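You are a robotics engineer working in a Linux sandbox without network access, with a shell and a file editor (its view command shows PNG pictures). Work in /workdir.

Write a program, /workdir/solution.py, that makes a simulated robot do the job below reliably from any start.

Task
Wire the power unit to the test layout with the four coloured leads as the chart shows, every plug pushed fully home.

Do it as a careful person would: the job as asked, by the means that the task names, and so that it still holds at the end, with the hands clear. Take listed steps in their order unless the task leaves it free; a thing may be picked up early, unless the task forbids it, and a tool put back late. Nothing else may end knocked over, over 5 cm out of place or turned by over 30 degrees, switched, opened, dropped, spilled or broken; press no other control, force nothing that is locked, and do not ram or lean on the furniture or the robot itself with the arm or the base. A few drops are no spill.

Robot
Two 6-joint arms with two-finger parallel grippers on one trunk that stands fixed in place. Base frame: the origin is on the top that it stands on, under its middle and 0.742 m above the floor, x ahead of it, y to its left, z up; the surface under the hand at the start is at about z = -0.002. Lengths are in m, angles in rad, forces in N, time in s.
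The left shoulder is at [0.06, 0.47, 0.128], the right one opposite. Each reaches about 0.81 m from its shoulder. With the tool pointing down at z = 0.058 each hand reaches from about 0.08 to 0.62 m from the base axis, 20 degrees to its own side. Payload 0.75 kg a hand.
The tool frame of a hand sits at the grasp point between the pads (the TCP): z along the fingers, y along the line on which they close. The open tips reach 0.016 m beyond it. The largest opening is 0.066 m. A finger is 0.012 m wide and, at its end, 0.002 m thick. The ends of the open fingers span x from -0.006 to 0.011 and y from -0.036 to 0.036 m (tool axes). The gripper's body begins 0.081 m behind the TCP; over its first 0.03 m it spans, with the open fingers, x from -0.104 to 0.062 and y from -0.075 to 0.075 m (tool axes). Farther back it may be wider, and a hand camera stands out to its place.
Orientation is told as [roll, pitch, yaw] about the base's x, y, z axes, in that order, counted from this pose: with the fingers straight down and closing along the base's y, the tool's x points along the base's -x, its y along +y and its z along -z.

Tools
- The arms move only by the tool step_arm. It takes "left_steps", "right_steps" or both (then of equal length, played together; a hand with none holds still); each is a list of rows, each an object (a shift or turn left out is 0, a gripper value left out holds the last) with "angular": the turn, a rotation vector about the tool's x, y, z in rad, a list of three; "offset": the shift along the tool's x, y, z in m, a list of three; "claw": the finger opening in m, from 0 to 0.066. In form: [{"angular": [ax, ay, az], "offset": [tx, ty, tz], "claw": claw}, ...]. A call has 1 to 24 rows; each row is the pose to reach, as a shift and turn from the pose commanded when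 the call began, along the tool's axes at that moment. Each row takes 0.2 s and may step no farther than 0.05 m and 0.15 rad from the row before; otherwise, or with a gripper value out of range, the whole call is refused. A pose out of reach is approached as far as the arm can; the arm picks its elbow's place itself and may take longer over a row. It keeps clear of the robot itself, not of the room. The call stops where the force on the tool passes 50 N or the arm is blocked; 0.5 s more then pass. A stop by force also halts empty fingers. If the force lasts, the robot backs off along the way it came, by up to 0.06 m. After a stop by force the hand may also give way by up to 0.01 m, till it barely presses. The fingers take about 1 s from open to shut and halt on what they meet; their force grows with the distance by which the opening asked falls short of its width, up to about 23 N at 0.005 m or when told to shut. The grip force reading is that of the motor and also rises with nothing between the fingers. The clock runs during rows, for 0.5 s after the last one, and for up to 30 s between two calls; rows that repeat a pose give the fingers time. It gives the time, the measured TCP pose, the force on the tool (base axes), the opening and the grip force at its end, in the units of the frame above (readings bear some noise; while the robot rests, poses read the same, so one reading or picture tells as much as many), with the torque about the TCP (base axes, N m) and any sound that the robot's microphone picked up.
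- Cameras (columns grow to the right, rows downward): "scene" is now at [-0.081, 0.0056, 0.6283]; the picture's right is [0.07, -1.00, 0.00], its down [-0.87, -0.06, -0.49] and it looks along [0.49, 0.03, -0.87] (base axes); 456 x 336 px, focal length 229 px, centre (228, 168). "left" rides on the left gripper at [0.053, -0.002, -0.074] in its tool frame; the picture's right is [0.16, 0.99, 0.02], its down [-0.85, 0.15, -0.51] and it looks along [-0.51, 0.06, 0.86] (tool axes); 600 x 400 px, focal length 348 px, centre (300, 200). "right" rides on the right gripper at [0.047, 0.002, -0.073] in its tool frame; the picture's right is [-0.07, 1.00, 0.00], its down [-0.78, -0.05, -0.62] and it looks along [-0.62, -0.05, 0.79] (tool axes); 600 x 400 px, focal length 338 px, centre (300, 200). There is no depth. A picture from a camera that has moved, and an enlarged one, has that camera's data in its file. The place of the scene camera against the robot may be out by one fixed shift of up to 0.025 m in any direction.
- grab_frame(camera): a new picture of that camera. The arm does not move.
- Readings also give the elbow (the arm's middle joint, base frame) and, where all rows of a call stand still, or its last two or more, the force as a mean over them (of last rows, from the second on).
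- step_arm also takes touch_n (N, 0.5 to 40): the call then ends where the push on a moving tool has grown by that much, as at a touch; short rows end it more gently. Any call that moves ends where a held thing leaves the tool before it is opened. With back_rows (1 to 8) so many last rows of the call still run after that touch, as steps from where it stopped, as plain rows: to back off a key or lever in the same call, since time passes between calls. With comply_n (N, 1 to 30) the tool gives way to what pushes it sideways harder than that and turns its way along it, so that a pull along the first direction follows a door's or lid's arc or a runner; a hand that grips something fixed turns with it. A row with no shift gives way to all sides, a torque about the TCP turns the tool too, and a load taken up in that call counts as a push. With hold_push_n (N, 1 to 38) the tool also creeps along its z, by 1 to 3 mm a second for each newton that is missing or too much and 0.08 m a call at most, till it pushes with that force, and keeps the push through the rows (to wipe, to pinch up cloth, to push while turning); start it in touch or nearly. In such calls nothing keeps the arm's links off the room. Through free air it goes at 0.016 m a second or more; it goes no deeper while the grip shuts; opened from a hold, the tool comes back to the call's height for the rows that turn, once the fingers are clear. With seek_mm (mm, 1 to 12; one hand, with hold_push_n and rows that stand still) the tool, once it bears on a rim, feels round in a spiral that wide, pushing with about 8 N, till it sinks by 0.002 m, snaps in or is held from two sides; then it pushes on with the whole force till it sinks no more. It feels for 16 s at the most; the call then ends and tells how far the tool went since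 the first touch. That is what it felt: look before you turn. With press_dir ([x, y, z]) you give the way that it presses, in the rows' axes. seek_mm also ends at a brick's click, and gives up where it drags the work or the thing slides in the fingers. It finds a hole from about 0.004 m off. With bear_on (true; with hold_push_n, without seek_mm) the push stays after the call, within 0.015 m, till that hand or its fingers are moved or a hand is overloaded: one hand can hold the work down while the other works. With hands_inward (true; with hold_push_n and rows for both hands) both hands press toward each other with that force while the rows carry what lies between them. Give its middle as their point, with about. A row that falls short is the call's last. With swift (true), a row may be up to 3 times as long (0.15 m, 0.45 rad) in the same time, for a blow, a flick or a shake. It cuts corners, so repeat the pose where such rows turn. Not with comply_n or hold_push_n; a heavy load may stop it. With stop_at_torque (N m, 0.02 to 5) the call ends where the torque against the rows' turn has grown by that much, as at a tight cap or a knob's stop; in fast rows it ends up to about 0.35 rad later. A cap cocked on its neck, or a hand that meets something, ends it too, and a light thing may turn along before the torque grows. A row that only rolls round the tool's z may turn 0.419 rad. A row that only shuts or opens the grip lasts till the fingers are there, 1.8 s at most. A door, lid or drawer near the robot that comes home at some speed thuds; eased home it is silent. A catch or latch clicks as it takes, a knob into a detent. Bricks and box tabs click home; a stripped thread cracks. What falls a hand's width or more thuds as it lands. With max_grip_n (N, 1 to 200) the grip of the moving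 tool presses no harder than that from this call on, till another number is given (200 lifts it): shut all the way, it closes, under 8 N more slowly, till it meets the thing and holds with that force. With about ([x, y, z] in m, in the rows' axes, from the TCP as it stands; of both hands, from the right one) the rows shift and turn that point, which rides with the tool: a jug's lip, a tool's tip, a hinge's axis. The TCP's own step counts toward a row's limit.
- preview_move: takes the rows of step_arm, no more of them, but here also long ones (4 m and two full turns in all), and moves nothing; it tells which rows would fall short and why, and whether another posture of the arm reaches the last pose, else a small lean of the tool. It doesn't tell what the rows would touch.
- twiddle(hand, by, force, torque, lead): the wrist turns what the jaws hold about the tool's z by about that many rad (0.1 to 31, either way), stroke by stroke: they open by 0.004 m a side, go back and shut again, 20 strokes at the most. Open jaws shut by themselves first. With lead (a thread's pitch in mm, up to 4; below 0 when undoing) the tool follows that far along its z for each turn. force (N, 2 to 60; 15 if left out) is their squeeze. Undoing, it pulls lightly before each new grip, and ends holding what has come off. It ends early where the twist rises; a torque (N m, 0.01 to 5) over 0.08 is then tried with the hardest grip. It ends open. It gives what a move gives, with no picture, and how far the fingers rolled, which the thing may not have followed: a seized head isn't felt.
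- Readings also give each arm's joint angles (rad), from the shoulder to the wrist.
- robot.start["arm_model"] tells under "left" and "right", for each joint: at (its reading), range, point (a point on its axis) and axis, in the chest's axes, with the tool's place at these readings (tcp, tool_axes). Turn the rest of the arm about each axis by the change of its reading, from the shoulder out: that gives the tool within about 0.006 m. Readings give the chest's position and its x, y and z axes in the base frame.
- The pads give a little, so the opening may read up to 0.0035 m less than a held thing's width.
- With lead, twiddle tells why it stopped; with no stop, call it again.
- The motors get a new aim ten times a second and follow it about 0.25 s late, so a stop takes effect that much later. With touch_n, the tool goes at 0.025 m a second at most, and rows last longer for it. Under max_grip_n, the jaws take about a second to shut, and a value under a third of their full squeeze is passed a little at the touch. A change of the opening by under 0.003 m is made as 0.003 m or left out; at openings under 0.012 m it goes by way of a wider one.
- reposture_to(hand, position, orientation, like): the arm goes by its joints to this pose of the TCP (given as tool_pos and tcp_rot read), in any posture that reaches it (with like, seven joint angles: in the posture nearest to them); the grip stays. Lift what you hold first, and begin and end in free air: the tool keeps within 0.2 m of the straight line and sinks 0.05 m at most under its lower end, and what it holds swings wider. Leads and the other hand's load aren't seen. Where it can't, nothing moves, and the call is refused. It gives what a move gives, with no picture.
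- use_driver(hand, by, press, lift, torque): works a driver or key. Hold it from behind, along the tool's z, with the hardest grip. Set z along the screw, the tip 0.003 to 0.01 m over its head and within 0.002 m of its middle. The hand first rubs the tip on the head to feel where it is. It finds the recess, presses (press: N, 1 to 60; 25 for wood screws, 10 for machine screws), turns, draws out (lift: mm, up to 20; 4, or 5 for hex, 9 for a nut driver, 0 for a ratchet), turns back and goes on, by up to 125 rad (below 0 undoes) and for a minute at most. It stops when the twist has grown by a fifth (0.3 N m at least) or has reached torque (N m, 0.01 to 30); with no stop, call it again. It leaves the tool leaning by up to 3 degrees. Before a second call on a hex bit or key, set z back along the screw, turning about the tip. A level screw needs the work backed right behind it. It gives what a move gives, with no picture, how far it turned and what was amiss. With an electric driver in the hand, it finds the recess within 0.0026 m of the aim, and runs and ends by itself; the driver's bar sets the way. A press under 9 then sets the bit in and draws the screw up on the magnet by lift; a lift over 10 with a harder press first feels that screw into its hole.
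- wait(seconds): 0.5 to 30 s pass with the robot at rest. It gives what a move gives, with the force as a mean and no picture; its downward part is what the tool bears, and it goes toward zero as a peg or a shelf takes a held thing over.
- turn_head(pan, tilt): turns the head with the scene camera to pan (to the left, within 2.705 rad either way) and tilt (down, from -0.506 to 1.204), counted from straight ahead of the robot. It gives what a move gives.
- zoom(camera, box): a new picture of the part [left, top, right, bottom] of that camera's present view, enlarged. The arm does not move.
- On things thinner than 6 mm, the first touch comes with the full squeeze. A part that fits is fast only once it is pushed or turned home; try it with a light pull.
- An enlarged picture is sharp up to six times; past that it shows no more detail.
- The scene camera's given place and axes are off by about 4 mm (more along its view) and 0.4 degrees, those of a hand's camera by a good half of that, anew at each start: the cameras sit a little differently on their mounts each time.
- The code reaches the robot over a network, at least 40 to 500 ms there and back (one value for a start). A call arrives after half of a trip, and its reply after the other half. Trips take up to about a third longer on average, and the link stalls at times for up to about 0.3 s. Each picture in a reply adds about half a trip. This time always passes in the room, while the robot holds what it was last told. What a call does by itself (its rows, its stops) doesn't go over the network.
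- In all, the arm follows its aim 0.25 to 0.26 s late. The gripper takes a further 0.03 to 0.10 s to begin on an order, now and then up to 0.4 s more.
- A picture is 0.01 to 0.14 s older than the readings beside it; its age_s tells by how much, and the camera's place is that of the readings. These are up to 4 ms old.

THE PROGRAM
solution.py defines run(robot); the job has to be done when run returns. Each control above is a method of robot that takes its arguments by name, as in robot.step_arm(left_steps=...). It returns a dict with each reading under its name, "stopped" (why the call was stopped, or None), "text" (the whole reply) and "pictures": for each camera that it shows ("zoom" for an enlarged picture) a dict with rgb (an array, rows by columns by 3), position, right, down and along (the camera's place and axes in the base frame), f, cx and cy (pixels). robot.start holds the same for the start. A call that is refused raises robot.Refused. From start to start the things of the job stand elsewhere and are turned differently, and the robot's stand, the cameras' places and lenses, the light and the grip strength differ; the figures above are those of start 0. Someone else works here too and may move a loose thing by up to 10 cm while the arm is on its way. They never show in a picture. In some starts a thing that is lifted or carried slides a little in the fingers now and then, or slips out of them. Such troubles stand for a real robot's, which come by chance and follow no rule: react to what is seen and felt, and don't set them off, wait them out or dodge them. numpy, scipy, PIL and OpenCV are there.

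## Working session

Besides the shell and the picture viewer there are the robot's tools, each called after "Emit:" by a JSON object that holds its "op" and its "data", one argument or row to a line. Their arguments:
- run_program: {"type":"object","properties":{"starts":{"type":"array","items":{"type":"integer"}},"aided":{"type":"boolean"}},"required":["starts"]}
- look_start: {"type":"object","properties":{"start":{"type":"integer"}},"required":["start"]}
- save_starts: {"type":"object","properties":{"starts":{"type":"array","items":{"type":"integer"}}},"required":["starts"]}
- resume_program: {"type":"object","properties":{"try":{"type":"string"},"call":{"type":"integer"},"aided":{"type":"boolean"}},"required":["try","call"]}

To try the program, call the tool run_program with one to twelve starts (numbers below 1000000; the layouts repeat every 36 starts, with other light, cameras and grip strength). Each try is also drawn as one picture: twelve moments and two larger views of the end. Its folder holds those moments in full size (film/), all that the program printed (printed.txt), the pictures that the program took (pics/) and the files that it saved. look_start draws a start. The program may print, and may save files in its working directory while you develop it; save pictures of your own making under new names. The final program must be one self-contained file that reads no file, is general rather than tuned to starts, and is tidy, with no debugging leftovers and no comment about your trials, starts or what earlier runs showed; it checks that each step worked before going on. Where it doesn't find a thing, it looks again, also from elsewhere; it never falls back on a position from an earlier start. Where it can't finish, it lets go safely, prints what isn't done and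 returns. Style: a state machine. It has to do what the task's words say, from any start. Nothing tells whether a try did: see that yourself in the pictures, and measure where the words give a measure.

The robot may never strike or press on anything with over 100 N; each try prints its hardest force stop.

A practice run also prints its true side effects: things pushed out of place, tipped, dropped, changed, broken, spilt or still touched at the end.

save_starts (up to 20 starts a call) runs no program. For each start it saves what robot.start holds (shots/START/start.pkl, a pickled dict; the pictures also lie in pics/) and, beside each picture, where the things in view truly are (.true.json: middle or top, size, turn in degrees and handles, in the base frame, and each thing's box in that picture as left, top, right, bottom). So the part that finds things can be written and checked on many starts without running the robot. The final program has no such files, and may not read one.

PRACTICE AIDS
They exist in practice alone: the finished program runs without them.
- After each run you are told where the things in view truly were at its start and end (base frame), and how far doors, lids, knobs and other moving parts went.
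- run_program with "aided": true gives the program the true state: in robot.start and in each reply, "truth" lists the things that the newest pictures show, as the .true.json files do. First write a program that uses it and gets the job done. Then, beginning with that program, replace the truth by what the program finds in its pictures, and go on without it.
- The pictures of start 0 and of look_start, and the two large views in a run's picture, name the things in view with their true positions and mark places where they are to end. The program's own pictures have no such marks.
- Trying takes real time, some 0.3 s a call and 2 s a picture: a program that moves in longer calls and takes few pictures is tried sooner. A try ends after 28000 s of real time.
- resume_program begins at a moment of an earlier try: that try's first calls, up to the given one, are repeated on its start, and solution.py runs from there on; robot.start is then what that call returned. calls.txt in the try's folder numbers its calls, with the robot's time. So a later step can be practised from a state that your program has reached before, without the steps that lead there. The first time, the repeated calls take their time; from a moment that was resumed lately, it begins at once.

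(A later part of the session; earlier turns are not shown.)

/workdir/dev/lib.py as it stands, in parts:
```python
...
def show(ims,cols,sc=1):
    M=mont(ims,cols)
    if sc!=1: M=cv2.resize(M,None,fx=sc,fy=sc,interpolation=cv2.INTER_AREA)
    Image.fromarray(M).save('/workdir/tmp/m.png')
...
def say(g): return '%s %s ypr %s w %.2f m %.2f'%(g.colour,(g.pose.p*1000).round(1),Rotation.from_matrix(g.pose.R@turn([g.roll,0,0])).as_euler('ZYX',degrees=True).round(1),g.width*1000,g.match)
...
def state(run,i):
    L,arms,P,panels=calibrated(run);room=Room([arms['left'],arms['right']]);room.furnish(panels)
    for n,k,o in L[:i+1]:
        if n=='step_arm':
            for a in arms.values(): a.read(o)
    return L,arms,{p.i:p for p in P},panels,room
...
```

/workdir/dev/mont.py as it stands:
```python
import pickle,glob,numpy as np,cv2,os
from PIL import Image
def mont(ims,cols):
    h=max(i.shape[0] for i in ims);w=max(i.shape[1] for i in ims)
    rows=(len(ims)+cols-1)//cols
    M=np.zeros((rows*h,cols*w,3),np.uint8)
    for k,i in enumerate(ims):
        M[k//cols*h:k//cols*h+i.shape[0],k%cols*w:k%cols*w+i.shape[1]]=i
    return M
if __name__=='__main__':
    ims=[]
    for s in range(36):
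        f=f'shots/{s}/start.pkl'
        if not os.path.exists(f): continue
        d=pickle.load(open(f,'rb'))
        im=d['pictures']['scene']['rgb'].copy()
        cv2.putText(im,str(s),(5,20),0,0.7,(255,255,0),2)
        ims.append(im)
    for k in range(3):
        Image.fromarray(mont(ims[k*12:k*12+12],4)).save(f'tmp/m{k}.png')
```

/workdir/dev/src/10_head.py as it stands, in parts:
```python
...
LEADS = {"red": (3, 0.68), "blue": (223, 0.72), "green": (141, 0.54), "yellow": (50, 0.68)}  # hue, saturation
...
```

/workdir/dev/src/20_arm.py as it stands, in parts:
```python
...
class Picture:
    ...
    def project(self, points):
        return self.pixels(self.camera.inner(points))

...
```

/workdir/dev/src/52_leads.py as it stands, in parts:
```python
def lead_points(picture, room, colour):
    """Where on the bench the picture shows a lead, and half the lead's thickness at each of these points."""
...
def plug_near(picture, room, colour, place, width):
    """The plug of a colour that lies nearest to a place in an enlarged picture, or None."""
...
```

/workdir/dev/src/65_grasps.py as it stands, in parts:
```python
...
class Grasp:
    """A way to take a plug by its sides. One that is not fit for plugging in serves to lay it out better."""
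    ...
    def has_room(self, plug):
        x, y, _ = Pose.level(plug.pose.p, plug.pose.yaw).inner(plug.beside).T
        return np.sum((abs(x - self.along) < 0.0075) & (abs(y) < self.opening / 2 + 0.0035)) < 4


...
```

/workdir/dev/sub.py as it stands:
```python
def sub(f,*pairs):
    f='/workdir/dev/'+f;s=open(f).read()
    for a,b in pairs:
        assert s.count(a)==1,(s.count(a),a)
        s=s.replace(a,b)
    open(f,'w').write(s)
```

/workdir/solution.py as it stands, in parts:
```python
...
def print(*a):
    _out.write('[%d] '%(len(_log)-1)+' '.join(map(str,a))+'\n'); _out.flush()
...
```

```bash
cd /workdir/dev && cat src/30_rings.py src/32_panels.py src/40_room.py
```

```text
# ---------------------------------------------------------------- sockets

def sample(image, pixels):
    return ndimage.map_coordinates(image, [pixels[..., 1], pixels[..., 0]], order=1, mode="nearest")


def ellipse_through(points):
    """Centre, the matrix that maps the unit circle on the ellipse, and the points' relative misfit."""
    centre, size, angle = cv2.fitEllipse(points.astype(np.float32))
    shape = turn([0, 0, np.radians(angle)])[:2, :2] * np.maximum(np.nan_to_num(size), 0.1) / 2
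    radii = np.linalg.norm(np.linalg.solve(shape, (points - centre).T), axis=0)
    return np.array(centre), shape, radii - 1


def find_rings(picture):
    """Sockets: whole light rings with a small dark hole. Gives centre and long radius in pixels."""
    grey = cv2.GaussianBlur(cv2.cvtColor(picture.rgb, cv2.COLOR_RGB2GRAY).astype(np.float32), (0, 0), 0.6)
    angles = np.linspace(0, 2 * np.pi, 36, endpoint=False)
    circle = np.column_stack([np.cos(angles), np.sin(angles)])
    radii = np.linspace(0.7, 1.3, 25)
    rings = []
    for level in range(40, 220, 15):
        contours, tree = cv2.findContours((grey > level).astype(np.uint8), cv2.RETR_CCOMP, cv2.CHAIN_APPROX_NONE)
        for k, contour in enumerate(contours):
            if tree[0, k, 2] < 0 or not 22 <= len(contour) <= 700:
                continue
            centre, shape, misfit = ellipse_through(contour[:, 0].astype(float))
            if not misfit.std() < 0.09 or any(np.linalg.norm(centre - c) < r for c, r in rings):
                continue
            shape = shape * (1 + 0.5 / np.linalg.norm(shape, axis=0))
            spokes = circle @ shape.T
            profile = sample(grey, centre + spokes[:, None] * radii[:, None])
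            light, dark = np.median(profile[:, 0]), np.median(profile[:, -1])
            middle = (light + dark) / 2
            if light < 1.35 * dark + 5 or profile[:, 0].min() < middle or sample(grey, centre[None])[0] > middle:
                continue
            falling = np.minimum.accumulate(profile, axis=1)
            edge = np.array([np.interp(-middle, -row, radii) for row in falling])
            centre, shape, misfit = ellipse_through(centre + spokes * edge[:, None])
            inner = sample(grey, centre + 0.56 * circle @ shape.T)
            if misfit.std() < 0.02 and inner.min() > 0.9 * middle and np.median(inner) > (light + middle) / 2:
                rings.append((centre, np.linalg.norm(shape, axis=0).max()))
    return rings


class Panel:
    """A unit's front with four sockets in a level row. Its x axis points into the sockets."""

    def __init__(self, values):
        self.values = np.array(values)
        self.pose, self.spacing = Pose.level(values[:3], values[3]), values[4]
        self.sockets = self.pose.outer(np.outer([1.5, 0.5, -0.5, -1.5], [0, self.spacing, 0]))

    def socket(self, index):
        return Pose(self.sockets[index], self.pose.R)


def front_grid(pose, left, right, top, bottom, step):
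    """Points on a pose's y-z plane, laid out as one sees them when looking along its x."""
    y, z = np.meshgrid(np.arange(left, right, -step), np.arange(top, bottom, -step))
    return pose.outer(np.stack([np.zeros_like(y), y, z], -1))


def find_hole(picture, socket):
    """The middle of the dark hole near a socket's expected pose, or None where something hides it."""
    grid = front_grid(socket, 0.011, -0.011, 0.011, -0.011, 0.0001)
    grey = cv2.cvtColor(picture.colours_at(grid), cv2.COLOR_RGB2GRAY)
    pattern = 255 * (np.hypot(*np.mgrid[-45:46, -45:46]) > 31).astype(np.uint8)
    _, score, _, (column, row) = cv2.minMaxLoc(cv2.matchTemplate(grey, pattern, cv2.TM_CCOEFF_NORMED))
    note("   hole", round(score, 2), (socket.inner(grid[row + 45, column + 45]) * 1000).round(1))
    return grid[row + 45, column + 45] if score > 0.6 else None


def find_rows(picture):
    """Whole rows of sockets in a picture: a rough Panel and the sockets' pixels for each."""
    if len(picture.rings) < 4:
        return []
    pixels, radii = (np.array(part) for part in zip(*picture.rings))
    rays = picture.rays(pixels)
    ranges = RING_RADIUS * picture.f / radii / (rays @ picture.camera.R[:, 2])
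    places = picture.on_plane(pixels, picture.camera.p + np.median(rays[:, 2] * ranges) * UP, UP)
    order, rows = np.argsort(-places[:, 1]), []
    for first in range(len(order) - 3):
        four = order[first:first + 4]
        steps = np.diff(places[four], axis=0)
        step = steps.mean(0)
        if 0.04 < np.linalg.norm(step) < 0.085 and abs(steps - step).max() < 0.012:
            values = [*places[four].mean(0), np.arctan2(step[0], -step[1]), np.linalg.norm(step)]
            rows.append((Panel(values), pixels[four]))
    return rows


def rough_panels(pictures):
    """The different panels that these pictures show, from left to right."""
    panels = []
    for picture in pictures:
        for panel, _ in find_rows(picture):
            if all(np.linalg.norm(panel.pose.p - known.pose.p) > 0.2 for known in panels):
                panels.append(panel)
    return sorted(panels, key=lambda panel: -panel.pose.p[1])


def calibrate(arms, pictures, panels):
    """Fits both arms' errors and both panels to all sightings of the sockets.

    Gives the panels, and whether enough sightings agree with the fit, some of them of the other arm's panel.
    """
    spread = np.tile(np.repeat([0.01, 0.04, 0.003, 0.004], 3), 2)

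    def adopt(values):
        arms[0].errors, arms[1].errors = values[:12], values[12:24]
        return [Panel(values[24:29]), Panel(values[29:])]

    def misfits(values):
        sockets = np.vstack([panel.sockets for panel in adopt(values)])
        return np.concatenate([(picture.project(sockets[which]) - pixels).ravel() / picture.f
                               for picture, which, pixels in sightings])

    def residuals(values):
        return np.r_[misfits(values) / 0.001, values[:24] / spread, (values[26] - values[31]) / 0.001]

    sightings = []
    for picture in pictures:
        for row, pixels in find_rows(picture):
            nearest = np.argmin([np.linalg.norm(row.pose.p - panel.pose.p) for panel in panels])
            sightings.append((picture, 4 * nearest + np.arange(4), pixels))
    values = np.concatenate([arm.errors for arm in arms] + [panel.values for panel in panels])
    for gate in (0.03, 0.01, 0.01):
        values = least_squares(residuals, values, loss="soft_l1", x_scale=0.01, max_nfev=40).x
        misfit = np.median(abs(misfits(values)))
        sockets, sightings = np.vstack([panel.sockets for panel in adopt(values)]), []
        for picture in pictures:
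            pixels = np.array([centre for centre, _ in picture.rings]).reshape(-1, 2)
            which, seen = np.nonzero(cdist(picture.project(sockets), pixels) < gate * picture.f)
            sightings.append((picture, which, pixels[seen]))
    counts = [sum(len(which) for picture, which, _ in sightings if picture.arm is arm) for arm in arms]
    across = sum(np.sum(which // 4 != arms.index(picture.arm)) for picture, which, _ in sightings)
    note("CAL", round(misfit, 6), counts + [int(across)], (values[[6, 7, 8, 18, 19, 20, 26, 31]] * 1000).round(1))
    return adopt(values), misfit < 0.0008 and min(counts) >= 28 and across >= 6


# ---------------------------------------------------------------- free space

@dataclass
class Block:
    """A box with rounded edges that the arms keep out of."""

    pose: Pose
    low: tuple
    high: tuple
    rounding: float = 0.0

    def distance(self, points):
        local = self.pose.inner(points)
        return np.linalg.norm(local - np.clip(local, self.low, self.high), axis=-1) - self.rounding


def hand_spheres(arm, opening):
    """Spheres (x, y, z, radius in tool axes) that enclose the fingers, the gripper and its cameras."""
    finger = [(0.007, 0.001, 0.015, 0.001), (-0.003, 0.001, 0.015, 0.001),
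              (0.009, 0.004, 0.0, 0.004), (-0.006, 0.004, 0.0, 0.004),
              (0.012, 0.008, -0.02, 0.008), (-0.009, 0.008, -0.02, 0.008),
              (0.014, 0.012, -0.04, 0.013), (-0.012, 0.012, -0.04, 0.013),
              (0.01, 0.018, -0.066, 0.022), (-0.01, 0.018, -0.066, 0.022)]
    spheres = [(x, side * (y + opening / 2), z, radius) for x, y, z, radius in finger for side in (1, -1)]
    spheres += [(0, 0.05, -0.108, 0.03), (0, -0.05, -0.108, 0.03), (0, 0, -0.12, 0.042), (0, 0, -0.17, 0.045),
                (-0.072, 0, -0.112, 0.036), (*(arm.mount.p + [0.004, 0, -0.012]), 0.026)]
    return np.array(spheres)


def arm_spheres(arm, q, opening):
    """Centres and radii of spheres round the whole arm; the upper arm's three come last."""
    tool, points, _ = arm.chain.links(q + arm.errors[:6])
    shoulder, elbow, wrist = points[[1, 2, 4]]
    corner = shoulder + 0.3 * (np.cos(q[1]) * UP + np.sin(q[1]) * unit((wrist - shoulder) * [1, 1, 0]))
    links = [wrist, (2 * wrist + elbow) / 3, (wrist + 2 * elbow) / 3, elbow,
             corner, (2 * corner + shoulder) / 3, (corner + 2 * shoulder) / 3]
    hand = hand_spheres(arm, opening)
    return np.vstack([tool.outer(hand[:, :3]), links]), np.r_[hand[:, 3], [0.05, 0.05, 0.05, 0.06, 0.03, 0.04, 0.04]]


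class Room:
    """What stands round the robot, and ways for the arms that keep clear of it."""

    def __init__(self, arms):
        self.arms, self.bench = arms, 0.0
        origin = Pose.level([0, 0, 0])
        self.stands = [Block(origin, (0, 0, -1), (0, 0, 1), 0.06)]
        for arm in arms:
            foot = Pose.level(arm.chain.points[1] * [1, 1, 0])
            self.stands += [Block(foot, (-0.2, -0.06, -1), (0.068, 0.06, 0.06), 0.06),
                            Block(foot, (0, 0, -1), (0, 0, 0.15), 0.05)]
        self.furniture = [Block(origin, (0.3, -1, -1), (1, 1, 0.1)), Block(origin, (-1, 0.56, -1), (1, 1, 1))]
        self.plugs = []

    def furnish(self, panels, doubt=0.0):
        """Places the two units, what stands on and behind them, and the wall beside them, nearer by `doubt`."""
        self.bench = np.mean([panel.pose.p[2] for panel in panels]) - SOCKET_HEIGHT
        self.furniture = []
        for panel, ends in zip(panels, ((-2.4, 2.4), (-3.4, 2.65))):
            right, left = panel.spacing * np.array(ends)
            self.furniture += [Block(panel.pose, (0, right, -1), (1, left, 0.042)),
                               Block(panel.pose, (0.05, right, -1), (1, left, 0.1)),
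                               Block(panel.pose, (0.12, -1, -1), (1, 1, 0.24))]
        self.furniture.append(Block(panels[0].pose, (-1, 0.333 - doubt, -1), (1, 1, 1)))

    def clearance(self, arm, q, opening, planning=False):
        """The arm's least distance from anything, its joints' limits too; below zero where it cannot be.

        For planning ahead the other arm counts as parked.
        """
        centres, radii = arm_spheres(arm, q, opening)
        other = self.arms[arm is self.arms[0]]
        others, sizes = arm_spheres(other, other.joints_for(other.parked) if planning else other.q, WIDE_OPEN)
        gaps = [block.distance(centres) - radii for block in self.furniture + self.plugs]
        gaps += [block.distance(centres[:-3]) - radii[:-3] for block in self.stands]
        gaps += [cdist(others, centres) - sizes[:, None] - radii - 0.03,
                 cdist(centres[-3:], centres[:-6]) - radii[-3:, None] - radii[:-6],
                 centres[:, 2] - radii - self.bench + 0.008,
                 0.3 * (np.r_[q - arm.chain.limits[:, 0], arm.chain.limits[:, 1] - q, q[[2, 4]] - 0.25] - 0.04)]
        return min(gap.min() for gap in gaps)

    def allows(self, arm, pose, opening, margin):
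        return self.clearance(arm, arm.joints_for(pose), opening, planning=True) >= margin

    def leg(self, arm, start, end, straight):
        """Joint angles from start to end, the fingertips on a line if straight; None if that is not free."""
        first, last = arm.pose_at(start).outer(GRIP), arm.pose_at(end).outer(GRIP)
        margin = min(0.012, self.clearance(arm, start, arm.width), self.clearance(arm, end, arm.width)) - 0.002
        count = int(max(abs(end - start).max() / 0.11, np.linalg.norm(last - first) / 0.025)) + 2
        path = [start]
        for part in np.linspace(0, 1, count + 1)[1:]:
            q = start + part * (end - start)
            if straight:
                q = arm.joints_for(Pose.putting(GRIP, first + part * (last - first), arm.pose_at(q).R))
            if abs(q - path[-1]).max() > 0.35 or self.clearance(arm, q, arm.width) < margin:
                return None
            path.append(q)
        return path[1:]

    def way(self, arm, pose):
        """A free way to the pose: direct, else over the top, else by the open space before the arm."""
        here, middle = arm.pose, np.array([0.24, 0.17 * arm.side, self.bench + 0.13])
        above = [end.shifted(max(0.0, middle[2] - end.p[2]) * UP) for end in (here, pose)]
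        routes = [[], above[:1], above[1:], above]
        for shift in ([0, 0, 0], [0, -0.1 * arm.side, 0.05], [0.07, 0.1 * arm.side, 0.1]):
            ready = Pose(middle + shift, hand_axes(0, 0))
            routes += [[ready], [above[0], ready], [ready, above[1]], [above[0], ready, above[1]]]
        for straight, stops in product((True, False), routes):
            corners = [arm.q] + [arm.joints_for(stop) for stop in stops + [pose]]
            if all(self.clearance(arm, q, arm.width) > -0.003 for q in corners[1:]):
                legs = [self.leg(arm, a, b, straight) for a, b in zip(corners, corners[1:])]
                if all(legs):
                    return sum(legs, [])
        return None

    def go(self, arm, pose):
        path = self.way(arm, pose)
        if path is None:
            raise Setback(f"no free way for the {arm.name} arm")
        arm.follow(path)
        arm.learn_friction()
        if np.linalg.norm(arm.pose.p - pose.p) > 0.025:
            arm.give_up("fell short of its goal")

    def varied(self, arm, poses, count, known):
        """So many of the free poses, as unlike each other and the known postures as can be, in a short tour."""
        free = [(pose, arm.joints_for(pose)) for pose in poses if self.allows(arm, pose, arm.width, 0.025)]
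        chosen, tour, last = [], [], arm.q
        while free and len(chosen) < count:
            apart = cdist([q for _, q in free], [arm.q] + known + [q for _, q in chosen]).min(1)
            chosen.append(free.pop(apart.argmax()))
        while chosen:
            pose, last = chosen.pop(cdist([last], [q for _, q in chosen]).argmin())
            tour.append(pose)
        return tour

    def face(self, arm, target, sight, stances, margin=0.015):
        """Points the camera at the target from the first free stance: (yaw, tilt, roll, distance)."""
        for stance in stances:
            pose = arm.viewpoint(target, sight, *stance)
            if self.allows(arm, pose, arm.width, margin) and self.way(arm, pose):
                self.go(arm, pose)
                return True
        return False
```

```bash
cd /workdir/dev && cat src/50_plugs.py src/52_leads.py src/60_chart.py src/65_grasps.py; cat lib.py; cat build.sh wrap.txt w.sh r.sh ps.sh
```

```text
# ---------------------------------------------------------------- plugs and cords

# How far a plug may stray from a guess: along and about its own x, y, z, and in size.
LYING = (0.01, 0.01, 0.003, 0.1, 0.05, 0.3, 0.03)
HELD = (0.005, 0.003, 0.004, 0.04, 0.2, 0.05, 0.001)
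SEATED = (0.005, 0.002, 0.0002, 0.1, 0.03, 0.03, 0.001)


def tint(picture, colour):
    """How strongly each pixel has a lead's colour; the bench's brightness counts as one."""
    if colour not in picture.tints:
        balanced = cv2.GaussianBlur(picture.rgb / picture.arm.white, (0, 0), 0.5 if picture.f < 500 else 1.2)
        hue, saturation, value = cv2.split(cv2.cvtColor(balanced.astype(np.float32), cv2.COLOR_RGB2HSV))
        lead_hue, lead_saturation = LEADS[colour]
        like = np.clip((32 - abs((hue - lead_hue + 180) % 360 - 180)) / 14, 0, 1)
        picture.tints[colour] = like * value * np.clip(2 * saturation / lead_saturation - 0.6, 0, 1)
    return picture.tints[colour]


def circle_at(x, radius):
    angles = np.linspace(0, 2 * np.pi, 24, endpoint=False)
    return np.column_stack([np.full(24, x), radius * np.cos(angles), radius * np.sin(angles)])


def rounded_box(half, radius):
    ball = np.vstack([circle_at(np.sin(a), np.cos(a)) for a in np.linspace(-np.pi / 2, np.pi / 2, 9)])
    corners = np.array(list(product((-1, 1), repeat=3)))
    return np.vstack([c * (np.array(half) - radius) + radius * ball[np.all(ball * c > -1e-9, 1)] for c in corners])


@dataclass(eq=False)
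class Plug:
    """A plug: the middle of its body with x toward the pin, and the body's width, which scales the rest."""

    colour: str
    pose: Pose
    width: float
    roll: float = 0.0           # how far a twisted cord or a grip by the edges turns the body about its length
    match: float = 0.0          # the share of its outline that the pictures bear out
    beside: np.ndarray = None   # points of the leads that lie round it

    FACE, TIP, TAIL = 1.075, 1.775, -1.9
    BODY = rounded_box((FACE, 0.5, 0.5), 0.165)
    BOOT = np.vstack([circle_at(-FACE, 0.335), circle_at(TAIL, 0.205)])
    CORD = np.vstack([circle_at(TAIL + 0.05, 0.22), circle_at(TAIL - 1, 0.3)])

    @property
    def half_span(self):
        return self.width / 2 * (abs(np.cos(self.roll)) + abs(np.sin(self.roll)))

    def point(self, along):
        return self.pose.outer([along * self.width, 0, 0])

    def pixels(self, picture, points):
        return picture.project(self.pose.outer(self.width * points @ turn([-self.roll, 0, 0])))

    def outline(self, picture):
        """Points of the model on its coloured outline, and the outline's normals in the picture."""
        hulls = []
        for part in (self.BODY, self.BOOT, self.CORD):
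            pixels = self.pixels(picture, part).astype(np.float32)
            order = cv2.convexHull(pixels, returnPoints=False)[:, 0]
            hulls.append((part[np.r_[order, order[0]]], pixels[np.r_[order, order[0]]]))
        points, normals = [], []
        for (part, pixels), count in zip(hulls, (80, 30)):
            sides = np.diff(pixels, axis=0)
            run = np.r_[0, np.cumsum(np.linalg.norm(sides, axis=1))]
            for at in np.interp((np.arange(count) + 0.5) / count * run[-1], run, np.arange(len(run))):
                k, t = int(at), at % 1
                pixel = (pixels[k] + t * sides[k]).tolist()
                if all(other is pixels or cv2.pointPolygonTest(other, pixel, False) < 0 for _, other in hulls):
                    points.append(part[k] + t * (part[k + 1] - part[k]))
                    normals.append([sides[k, 1], -sides[k, 0]])
        return np.array(points), unit(np.array(normals))

    def edges(self, picture, reach):
        """Looks across the outline for the colour's edge: model points, normals, pixels found, share found."""
        points, normals = self.outline(picture)
        scale = picture.f / np.linalg.norm(self.pose.p - picture.camera.p)
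        steps = np.linspace(-1, 1, 2 * int(reach * scale) + 9) * (int(reach * scale) + 4)
        lines = self.pixels(picture, points)[:, None] + normals[:, None] * steps[:, None]
        profiles = np.sqrt(sample(tint(picture, self.colour), lines) + 0.05)
        fall = ndimage.gaussian_filter1d(-profiles, 1.5, axis=1, order=1, mode="nearest")
        best = (fall * (1 - 0.4 * (steps / steps[-1]) ** 2)).argmax(1)
        rows = np.arange(len(points))
        found = fall[rows, best] > 0.022
        return points[found], normals[found] / scale, lines[rows, best][found], found.mean()

    def changed(self, change):
        """Shifted along and turned about its own axes (six numbers), and grown by a share (the seventh)."""
        pose = self.pose @ Pose(np.array(change[:3]), turn([0, *change[4:6]]))
        return Plug(self.colour, pose, self.width * (1 + change[6]), self.roll + change[3])

    def fitted(self, pictures, spread):
        """The plug that fits the pictures; `spread` tells how far each number may stray from this one's."""
        def misfits(values):
            plug = self.changed(values * spread)
            return [((plug.pixels(picture, points) - pixels) * normals).sum(1)
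                    for picture, (points, normals, pixels, _) in zip(pictures, edges)]

        def residuals(values):
            ratio = np.concatenate(misfits(values)) / noise
            return np.r_[0.3 * np.sign(ratio) * np.sqrt(np.log1p(ratio ** 2)) * noise / 0.0001, values]

        values = np.zeros(7)
        for limit in np.geomspace(0.0035, 0.0006, 5):
            edges = [self.changed(values * spread).edges(picture, limit) for picture in pictures]
            noise = limit / 4
            values = least_squares(residuals, values, method="lm", max_nfev=60).x
        plug = self.changed(values * spread)
        plug.match = min(edge[3] * np.sum(abs(misfit) < 0.0004) / max(len(misfit), 1)
                         for misfit, edge in zip(misfits(values), edges))
        return plug


def best_fit(guesses, picture, spread, enough):
    """Fits one guess after the other till one matches well enough; gives the best."""
    fits = []
    for guess in guesses:
        fits.append(guess.fitted([picture], spread))
        if fits[-1].match > enough:
            break
    return max(fits, key=lambda fit: fit.match)


def lead_points(picture, room, colour):
    """Where on the bench the picture shows a lead, and half the lead's thickness at each of these points."""
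    mask = cv2.medianBlur((tint(picture, colour) > 0.22).astype(np.uint8), 3)
    rays, eye = picture.rays(np.column_stack([columns, rows])), picture.camera
    keep = rays[:, 2] < -0.35
    for height in (0.2, 0.13, 0.07, SOCKET_HEIGHT, 0.005):
        points = eye.p + rays * min(room.bench + height - eye.p[2], 0) / np.minimum(rays[:, 2:], -0.35)
        for block in room.furniture + room.plugs:
            keep &= block.distance(points) > 0
        for block in room.stands:
            keep &= block.distance(points) > -0.02
    inside = cv2.distanceTransform(mask, cv2.DIST_L2, 5)[rows, columns] - 0.7
    return points[keep], (inside * eye.inner(points)[:, 2] / picture.f)[keep]


def thinned(points, step):
    return np.unique(np.round(points / step), axis=0) * step


def plug_spots(points, thickness):
    """The middles of the places where a lead is as thick as a plug."""
    thick, spots = points[thickness > 0.0042], []
    while len(thick):
        near = np.linalg.norm(thick - thick[0], axis=1) < 0.03
        spots.append(thick[near].mean(0))
        thick = thick[~near]
    return spots


def plug_near(picture, room, colour, place, width):
    """The plug of a colour that lies nearest to a place in an enlarged picture, or None."""
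    points, thickness = lead_points(picture, room, colour)
    spots = plug_spots(points, thickness)
    if not spots:
        return None
    middle = min(spots, key=lambda spot: np.linalg.norm(spot - place))

    def filled(yaw):
        x, y, _ = Pose.level(middle, yaw).inner(points[::5]).T / width
        return np.sum((abs(y) < np.where(x > -Plug.FACE, 0.55, 0.3)) & (x < Plug.FACE) & (x > Plug.TAIL - 0.3))

    yaw = max(np.linspace(-np.pi, np.pi, 72), key=filled)
    guesses = [Plug(colour, Pose.level([*middle[:2], room.bench + height * width], yaw + about), width, roll)
               for about, (roll, height) in product((0, np.pi), ((0, 0.5), (0.5, 0.67), (-0.5, 0.67)))]
    plug = best_fit(guesses, picture, LYING, 0.92)
    others = [lead_points(picture, room, other)[0] for other in LEADS if other != colour]
    plug.beside = thinned(np.vstack(others + [points[abs(plug.pose.inner(points)[:, 1]) > 0.013]]), 0.001)
    return plug


# ---------------------------------------------------------------- chart

def lettering(rgb):
    """The light word in the middle of a dark patch, cut out and scaled to a common size; None if there is none."""
    grey = cv2.GaussianBlur(cv2.cvtColor(rgb, cv2.COLOR_RGB2GRAY), (0, 0), 0.8)
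    _, light = cv2.threshold(grey, 0, 1, cv2.THRESH_OTSU)
    boxes = cv2.connectedComponentsWithStats(light)[2][1:, :4]
    low, high = boxes[:, :2], boxes[:, :2] + boxes[:, 2:]
    letters = (boxes[:, 3] > 0.2 * len(grey)) & np.all((low > 0) & (high < grey.shape[::-1]), axis=1)
    if not letters.any():
        return None
    (left, top), (right, bottom) = low[letters].min(0), high[letters].max(0)
    word = cv2.resize(grey[top:bottom, left:right].astype(np.float32), (96, 24), interpolation=cv2.INTER_AREA)
    word = cv2.GaussianBlur(word, (0, 0), 1.2).ravel()
    return unit(word - word.mean())


def socket_label(picture, panel, index):
    """The lettering over a socket."""
    half = 0.53 * panel.spacing
    grid = front_grid(panel.socket(index), half, -half, 0.031, 0.005, 0.00025)
    return lettering(picture.colours_at(grid))


def chart_labels(picture, sheet):
    """The chart's dark label boxes: the colour of the line that ends at each, its lettering and its place."""
    grid = front_grid(sheet, 0.45, -0.45, 0.3, -0.05, 0.001)
    pixels = picture.project(grid).astype(np.float32)
    grey = cv2.cvtColor(picture.colours_at(grid), cv2.COLOR_RGB2GRAY)
    square, labels = np.float32([[0, 0], [1, 0], [1, 1], [0, 1]]), []
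    for level in np.array([0.8, 0.6, 1.0]) * picture.arm.white.mean():
        dark = (grey < level).astype(np.uint8)
        _, parts, stats, _ = cv2.connectedComponentsWithStats(1 - dark)
        dark |= (stats[:, 4] < 900)[parts]
        dark = cv2.morphologyEx(dark, cv2.MORPH_OPEN, np.ones((15, 5), np.uint8))
        for contour in cv2.findContours(dark, cv2.RETR_LIST, cv2.CHAIN_APPROX_NONE)[0]:
            area, contour = cv2.contourArea(contour), contour[:, 0]
            corners = contour[np.argmax(contour @ (2 * square.T - 1), axis=0)]
            place = grid[corners[:, 1], corners[:, 0]].mean(0)
            if (not 900 < area < 9000 or abs(cv2.contourArea(corners) / area - 1) > 0.1
                    or any(np.linalg.norm(place - label[2]) < 0.01 for label in labels)):
                continue
            to_picture = cv2.getPerspectiveTransform(square, pixels[corners[:, 1], corners[:, 0]])

            def patch(left, right):
                spots = np.stack(np.meshgrid(np.linspace(left, right, 160), np.linspace(0.02, 0.98, 60)), -1)
                return cv2.perspectiveTransform(spots, to_picture).astype(np.float32)

            line, colour = max((sample(tint(picture, colour), patch(*side)).mean(), colour)
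                               for colour in LEADS for side in ((-0.35, -0.1), (1.1, 1.35)))
            word = lettering(cv2.remap(picture.rgb, patch(0.01, 0.99), None, cv2.INTER_CUBIC))
            if line > 0.04 and word is not None:
                labels.append((colour, word, place))
    return labels


def match_labels(chart, names):
    """The socket for each lead's colour on one panel, or None while in doubt; three settle the fourth."""
    likeness = np.array([[max([word @ name for shown, word, _ in chart if shown == colour for name in words],
                              default=0.0) for words in names] for colour in LEADS])
    rows, sockets = linear_sum_assignment(-likeness)
    sure = likeness[rows, sockets] > np.maximum(0.8, np.sort(likeness, axis=1)[:, -2] + 0.1)
    note("   labels", sockets, likeness[rows, sockets].round(2))
    return dict(zip(LEADS, sockets)) if sure.sum() >= len(LEADS) - 1 else None


# ---------------------------------------------------------------- grasps

PLUGGING_TILTS = (0.38, 0.27, 0.5)


@dataclass
class Grasp:
    """A way to take a plug by its sides. One that is not fit for plugging in serves to lay it out better."""

    about: float = 0.0
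    tilt: float = PLUGGING_TILTS[0]
    roll: float = 0.0
    along: float = -0.002
    opening: float = 0.027

    def cost(self, tilts):
        fit = self.about == 0 and self.tilt in tilts and abs(self.roll) < 0.3
        return (3 * (not fit) + abs(self.tilt - tilts[0] * fit) + 8 * abs(self.roll)
                + 200 * abs(self.along - Grasp.along) + 100 * (Grasp.opening - self.opening))

    def pose(self, plug, height=0.0):
        yaw = plug.pose.yaw + self.about
        axes, up = hand_axes(yaw, self.tilt, self.roll), turn(self.roll * heading(yaw)) @ UP
        tips = np.array(list(product((-0.004, 0.008), (-self.opening / 2, self.opening / 2), [0.016])))
        sunk = max(0.0, 0.0005 - plug.half_span - ((tips - GRIP) @ axes[2]).min())
        return Pose.putting(GRIP, plug.pose.outer([self.along, 0, 0]) + (height + sunk) * up, axes)

    def has_room(self, plug):
        x, y, _ = Pose.level(plug.pose.p, plug.pose.yaw).inner(plug.beside).T
        return np.sum((abs(x - self.along) < 0.0075) & (abs(y) < self.opening / 2 + 0.0035)) < 4


GRASPS = [Grasp(*values) for values in product(
    (0, np.pi), PLUGGING_TILTS + (0.0, -0.25, -0.5), (0, 0.11, -0.11, 0.25, -0.25, 0.42, -0.42),
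    (-0.002, -0.006, 0.002, 0.007), (0.027, 0.021))]


def best_grasp(room, arm, plug, tilts):
    for grasp in sorted(GRASPS, key=lambda grasp: grasp.cost(tilts)):
        if grasp.has_room(plug) and all(room.allows(arm, grasp.pose(plug, height), grasp.opening, 0.005)
                                        for height in (0.0, LIFT)):
            return grasp
    return None


def plugging_tilts(room, arm, socket):
    """The tilts of the fingers with which an arm can serve a socket, with something to spare."""
    def works(tilt, place):
        return room.allows(arm, Pose.putting(GRIP, socket.outer(place), hand_axes(socket.yaw, tilt)), 0.012, 0.001)

    return [tilt for tilt in PLUGGING_TILTS if all(works(tilt + spare, place) for spare, place in product(
        (-0.06, 0.03), ([-0.016, 0, 0], [-0.04, 0, 0.02])))]


def cord_pinch(room, arm, cord, others, near):
    """A pose that pinches the cord where it lies free, as close to a place as can be; None if there is none."""
    spots = thinned(cord, 0.008)
    for spot in spots[np.argsort(np.linalg.norm(spots - near, axis=1))]:
        piece = cord[np.linalg.norm(cord - spot, axis=1) < 0.016]
        middle = piece.mean(0)
        if (len(piece) < 20 or not 0.035 < np.linalg.norm(middle - near) < 0.25
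                or cdist([middle], others).min(initial=1.0) < 0.016):
            continue
        direction = np.linalg.svd(piece - middle)[2][0]
        for roll, tilt, about in product((0, 0.25, -0.25, 0.45, -0.45), (0, 0.2, -0.2, 0.45, -0.45), (0, np.pi)):
            axes = hand_axes(np.arctan2(direction[1], direction[0]) + about, tilt, roll)
            pose = Pose.putting(GRIP, np.r_[middle[:2], room.bench + 0.004], axes)
            if all(room.allows(arm, pose.shifted(height * UP), 0.018, 0.004) for height in (0.004, LIFT)):
                return pose
    return None


import glob,pickle,json,os,sys
sys.path.insert(0,'/workdir/dev')
from mont import mont,Image
def note(*a): print(*a)
exec(compile(''.join(open(f).read() for f in sorted(glob.glob('/workdir/dev/src/*.py'))),'src','exec'))
np.set_printoptions(precision=4,suppress=True,linewidth=200)
class Lazy(dict):
    def __missing__(s,k):
        if k=='rgb': return np.array(Image.open(s['file']).convert('RGB'))
        raise KeyError(k)
def load(run):
    if not run.startswith('/'): run='/workdir/runs/'+run
    L=[]
    with open(run+'/log.pkl','rb') as f:
        while True:
            try:L.append(pickle.load(f))
            except EOFError:break
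    fs=sorted(glob.glob(run+'/pics/*.png'),key=lambda f:int(os.path.basename(f).split('_')[0]))
    js=[json.load(open(f[:-3]+'json')) for f in fs];k=0
    for i,(n,_,o) in enumerate(L):
        for c,p in o['pictures'].items():
            p=o['pictures'][c]=Lazy(p)
            for j in range(k if i else 0,len(fs)):
                if fs[j].endswith(c+'.png') and np.allclose(js[j]['position'],p['position']) and js[j]['f']==p['f']:
                    p['file']=fs[j];k=max(k,j+1);break
    return L
class Fake:
    def __init__(s,L): s.start=L[0][2]
def pictures(L,arms=None):
    arms=arms or {h:Arm(Fake(L),h) for h in('left','right')};P=[]
    for i,(n,k,o) in enumerate(L):
        if n=='step_arm':
            for a in arms.values(): a.read(o)
        for c,p in o['pictures'].items():
            h=k.get('camera',c)
            if h in arms and 'file' in p: P.append(Picture(arms[h],p));P[-1].i=i;P[-1].file=p['file']
    return arms,P
def show(ims,cols,sc=1):
    M=mont(ims,cols)
    if sc!=1: M=cv2.resize(M,None,fx=sc,fy=sc,interpolation=cv2.INTER_AREA)
    Image.fromarray(M).save('/workdir/tmp/m.png')
def label(im,t):
    cv2.putText(im,str(t),(4,22),0,0.7,(255,0,255),2);return im
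def calibrated(run):
    L=load(run);arms,P=pictures(L);E,V=pickle.load(open(f'/workdir/runs/{run}/cal.pkl','rb'))
    for h,a in arms.items():
        a.errors=E[h];a.white=np.median(np.concatenate([p.rgb[:60:3,::3].reshape(-1,3) for p in [p for p in P if p.arm is a and p.f<400][:12]]),0)
    return L,arms,P,[Panel(v) for v in V]
def table_z(s):
    from truth import things
    return [t for t in things(s%36) if 'chart' in t['name']][0]['foot_top_z'][0]
def draw(plug,p,im=None,c=(255,255,255)):
    im=p.rgb.copy() if im is None else im
    for u in plug.pixels(p,plug.outline(p)[0]): cv2.circle(im,tuple((u*8).round().astype(int).tolist()),14,c,-1,cv2.LINE_AA,3)
    cv2.circle(im,tuple(p.project(plug.point(Plug.TIP)).round().astype(int).tolist()),4,(255,0,255),-1)
    return im
def say(g): return '%s %s ypr %s w %.2f m %.2f'%(g.colour,(g.pose.p*1000).round(1),Rotation.from_matrix(g.pose.R@turn([g.roll,0,0])).as_euler('ZYX',degrees=True).round(1),g.width*1000,g.match)
def why(room,arm,pose,opening):
    q=arm.joints_for(pose);centres,radii=arm_spheres(arm,q,opening);other=room.arms[arm is room.arms[0]];others,sizes=arm_spheres(other,other.q,other.width)
    G={f'furn{k}':b.distance(centres)-radii for k,b in enumerate(room.furniture+room.plugs)}
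    G.update({f'stand{k}':b.distance(centres[:-3])-radii[:-3] for k,b in enumerate(room.stands)})
    G.update(other=cdist(others,centres)-sizes[:,None]-radii-0.03,own=cdist(centres[-3:],centres[:-6])-radii[-3:,None]-radii[:-6],bench=centres[:,2]-radii-room.bench+0.008,lim=0.3*(np.r_[q-arm.chain.limits[:,0],arm.chain.limits[:,1]-q,q[[2,4]]-0.25]-0.04))
    return q,[(k,int(v.argmin()),round(float(v.min()),4)) for k,v in sorted(G.items(),key=lambda kv:kv[1].min())[:3]]
def state(run,i):
    L,arms,P,panels=calibrated(run);room=Room([arms['left'],arms['right']]);room.furnish(panels)
    for n,k,o in L[:i+1]:
        if n=='step_arm':
            for a in arms.values(): a.read(o)
    return L,arms,{p.i:p for p in P},panels,room
def true_room(s):
    from truth import things
    c=[t for t in things(s) if 'chart' in t['name']][0]
    yaw=np.radians([v for k,v in c.items() if 'turn' in k or 'yaw' in k][0]+90)
    F=Pose.level([*c['centre'][:2],c['foot_top_z'][0]+0.033],yaw)
    panels=[Panel([*F.outer([-0.225,0.205,0]),yaw,0.053]),Panel([*F.outer([-0.225,-0.158,0]),yaw,0.067])]
    st=pickle.load(open(f'/workdir/shots/{s}/start.pkl','rb'))
    class R: start=st
    arms=[Arm(R,'left'),Arm(R,'right')]
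    for a in arms: a.q=a.joints_for(Pose(np.array([0.33,0.34*a.side,0.26]),hand_axes(0,-0.2)))
    room=Room(arms);room.furnish(panels)
    return arms,panels,room
def job_at(run,i,since):
    L,arms,P,panels,room=state(run,i)
    j=Job.__new__(Job);j.arms=room.arms;j.room=room;j.panels=panels;j.widths=[0.013];j.connections=[]
    j.cords={c:np.zeros((0,3)) for c in LEADS}
    for k,p in P.items():
        if since<k<=i and p.f<400:
            for c in LEADS: j.cords[c]=thinned(np.vstack([j.cords[c],lead_points(p,room,c)[0]]),0.002)
    return j,L,P
def topmap(j,marks=()):
    im=np.full((500,1200,3),255,np.uint8);uv=lambda p:(int(650-p[1]*1000),int(500-p[0]*1000))
    col=dict(red=(255,0,0),blue=(0,0,255),green=(0,160,0),yellow=(220,180,0))
    x,y=np.meshgrid(0.5-np.arange(500)/1000,0.65-np.arange(1200)/1000,indexing='ij');G=np.stack([x,y,0*x],-1)
    for b in j.room.furniture+j.room.stands: im[b.distance(G)<=0]=200
    for c,P in j.cords.items():
        for p in P: cv2.circle(im,uv(p),1,col[c],-1)
    for m in marks: cv2.circle(im,uv(m),5,(0,0,0),2)
    return im
cd /workdir; cat dev/src/*.py dev/wrap.txt > solution.py; python3 -m py_compile solution.py


# ---- development wrapper
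import pickle as _pickle, builtins as _b, traceback as _tb, time as _time
np.set_printoptions(precision=4,suppress=True,linewidth=200)
_out=open('out.txt','w'); _log=[]
def print(*a):
    _out.write('[%d] '%(len(_log)-1)+' '.join(map(str,a))+'\n'); _out.flush()
note=print
def say(g): return '%s %s ypr %s w %.2f m %.2f'%(g.colour,(g.pose.p*1000).round(1),Rotation.from_matrix(g.pose.R@turn([g.roll,0,0])).as_euler('ZYX',degrees=True).round(1),g.width*1000,g.match)
def keep(j): _pickle.dump(({a.name:a.errors for a in j.arms},[p.values for p in j.panels]),open('cal.pkl','wb'))
class _Rec:
    def __init__(s,robot):
        s.r=robot; s.start=robot.start; s.Refused=robot.Refused; s.f=open('log.pkl','wb'); s.put('start',{},robot.start)
    def put(s,n,k,o):
        d={a:b for a,b in o.items() if a!='pictures'}
        d['pictures']={c:{a:b for a,b in p.items() if a!='rgb'} for c,p in o.get('pictures',{}).items()}
        _log.append(n); _pickle.dump((n,k,d),s.f); s.f.flush()
        if 'truth' in o: s.truth=o['truth']
        for line in o['text'].split('\n') if n in('step_arm','wait') else []:
            if not line.startswith(('t:','left_','right_','chest','head','left joints','right joints','stops so','heard: snap','hardest press')): print('   !!',line)
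    def __getattr__(s,n):
        def f(**k):
            o=getattr(s.r,n)(**k); s.put(n,k,o); return o
        return f
_run=run
def run(robot):
    try: _run(_Rec(robot))
    except Exception:
        print(_tb.format_exc()); _b.print(_tb.format_exc()[-600:])
    print('cpu',_time.process_time())
# short view: troubles and pushes only
for r in "$@"; do echo "--- $r"; sh /workdir/dev/v.sh $r | grep -v -e ' seen ' -e ' held ' -e ' hole ' -e ' seat ' -e ' both ' -e 'shut 0.01[01]' -e labels -e ' cpu ' | sed 's/\(CAL 0.....[0-9]\)[0-9]*\( \[[^]]*\]\).*/\1\2/' | cut -c1-130 | awk '/PUSHED 0 True/{s=s" "$5; next}{print} END{print "ok:" s}'; done
grep -v 'hardest' /workdir/runs/$1/out.txt | sed 's/  */ /g; s/\[ /[/g; s/ \]/]/g; s/about=//; s/tilt=//; s/roll=//; s/along=//; s/opening=//' | awk -F'[][]' -v a=$2 -v b=$3 '$2>=a && $2<=b' | cut -c1-120
# pushes: one line per push: depth/force by stage
for r in "$@"; do echo "--- $r"; grep -e ' push ' -e PUSHED /workdir/runs/$r/out.txt | sed 's/  */ /g; s/\[ /[/g; s/ \]/]/g; s/\.\([] ]\)/\1/g' | awk '/PUSHED/{print $1, s, $4; s=""; next}{gsub(/[][]/,""); s=s" |"$5","$6","$7" F"(-$8)","$9","$10 ($11?"*":"")}'; done
```

```bash
cd /workdir/dev && python3 - <<'E'
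from sub import sub
sub('lib.py',("""a.errors=E[h];a.white=np.median(np.concatenate([p.rgb[:60:3,::3].reshape(-1,3) for p in [p for p in P if p.arm is a and p.f<400][:12]]),0)""",
"""a.errors=E[h]
        cal=[int(l[1:l.index(']')]) for l in open(f'/workdir/runs/{run}/out.txt') if ' CAL ' in l][-1]
        a.white=np.median([p for p in P if p.arm is a and p.i<=cal and L[p.i][0]=='grab_frame'][-1].rgb[:100],axis=(0,1))"""))
E
sh r.sh 020_start37 560 670 | grep -v settle
```

```text
[560] held blue [3.2 -1.6 -1.3] ypr [0.1 19.1 0.3] w 12.56 m 0.77 0.0114
[560] PUSHED 0 True [-0.5 -0.3 0.4] -1.8
[560] == release left ('blue', 'power unit')
[564] seat blue [-0.3 -1.4 0.] 0.91
[564] == begin_round left ('blue', 'power unit')
[564] == scan_bench left ('blue', 'power unit')
[568] spot yellow [0.202 0.375 -0.006] yellow [202.3 374.4 -4.3] ypr [79.3 -0.3 0.9] w 12.70 m 1.00
[577] == choose left ('blue', 'power unit')
[577] option yellow None
[577] == drag_clear left ('yellow', 'power unit')
[577] drag [0.1929 0.3332 0.0057] [0.1614 0.1734 0.0329]
[586] shut 0.0024 [-2.8 -0.5 7.8]
[588] == let_go left ('yellow', 'power unit')
[592] == begin_round left ('yellow', 'power unit')
[592] == scan_bench left ('yellow', 'power unit')
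[596] spot yellow [0.069 0.079 -0.006] None
[597] spot yellow [0.186 0.21 -0.006] yellow [187.9 209.6 -4.5] ypr [23.8 -0.4 -1.2] w 12.60 m 1.00
[600] spot yellow [0.192 0.025 -0.006] None
[607] == choose left ('yellow', 'power unit')
[607] option yellow None
[607] == drag_clear left ('yellow', 'power unit')
[607] drag [0.1568 0.1963 0.0061] [0.1338 0.1435 0.0333]
[618] shut 0.0015 [-0.62 4.15 13.9]
[620] == let_go left ('yellow', 'power unit')
[624] == begin_round left ('yellow', 'power unit')
[624] == scan_bench left ('yellow', 'power unit')
[628] spot yellow [0.162 0.161 -0.006] yellow [163.9 160.9 -4.6] ypr [11. -1. 0.3] w 12.58 m 0.94
[636] == choose left ('yellow', 'power unit')
[636] option yellow None
[636] == drag_clear left ('yellow', 'power unit')
[636] drag [0.1314 0.1545 0.0061] [0.1759 0.2506 0.0334]
[647] shut 0.0018 [-1.52 4.34 12.93]
[649] == let_go left ('yellow', 'power unit')
[653] == begin_round left ('yellow', 'power unit')
[653] == scan_bench left ('yellow', 'power unit')
[657] spot yellow [0.204 0.257 -0.006] yellow [205.2 256.6 -4.5] ypr [23.9 -2.2 -3.4] w 12.62 m 0.99
[666] == choose left ('yellow', 'power unit')
[666] option yellow None
[666] == drag_clear left ('yellow', 'power unit')
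[666] drag [0.1725 0.2425 0.0061] [0.1474 0.1871 0.0333]
```

```bash
cd /workdir/dev && cat > t.py <<'E'
from lib import *
L,arms,P,panels,room=state('020_start37',657)
print([a.white for a in arms.values()])
ims=[]
for i,sp in((597,[0.186,0.21,-0.006]),(657,[0.204,0.257,-0.006])):
    p=P[i];g=plug_near(p,room,'yellow',np.array(sp),0.0126)
    print(say(g),len(g.beside),{c:len(lead_points(p,room,c)[0]) for c in LEADS},Grasp().has_room(g))
    im=p.rgb.copy()
    for u in p.project(g.beside): cv2.circle(im,tuple(u.round().astype(int).tolist()),1,(255,0,255),-1)
    ims+=[p.rgb,im]
ims+=[P[595].rgb,P[599].rgb]
show(ims,2)
E
python3 t.py
```

```text
[array([119., 129., 114.]), array([132., 123., 117.])]
yellow [187.7 211.   -8.3] ypr [23.8 -0.3 -1.7] w 12.71 m 1.00 726 {'red': 12031, 'blue': 2048, 'green': 0, 'yellow': 17369} False
yellow [205.1 258.2  -8.2] ypr [24.  -1.9 -3.8] w 12.76 m 0.99 661 {'red': 12872, 'blue': 3, 'green': 0, 'yellow': 17953} False
```

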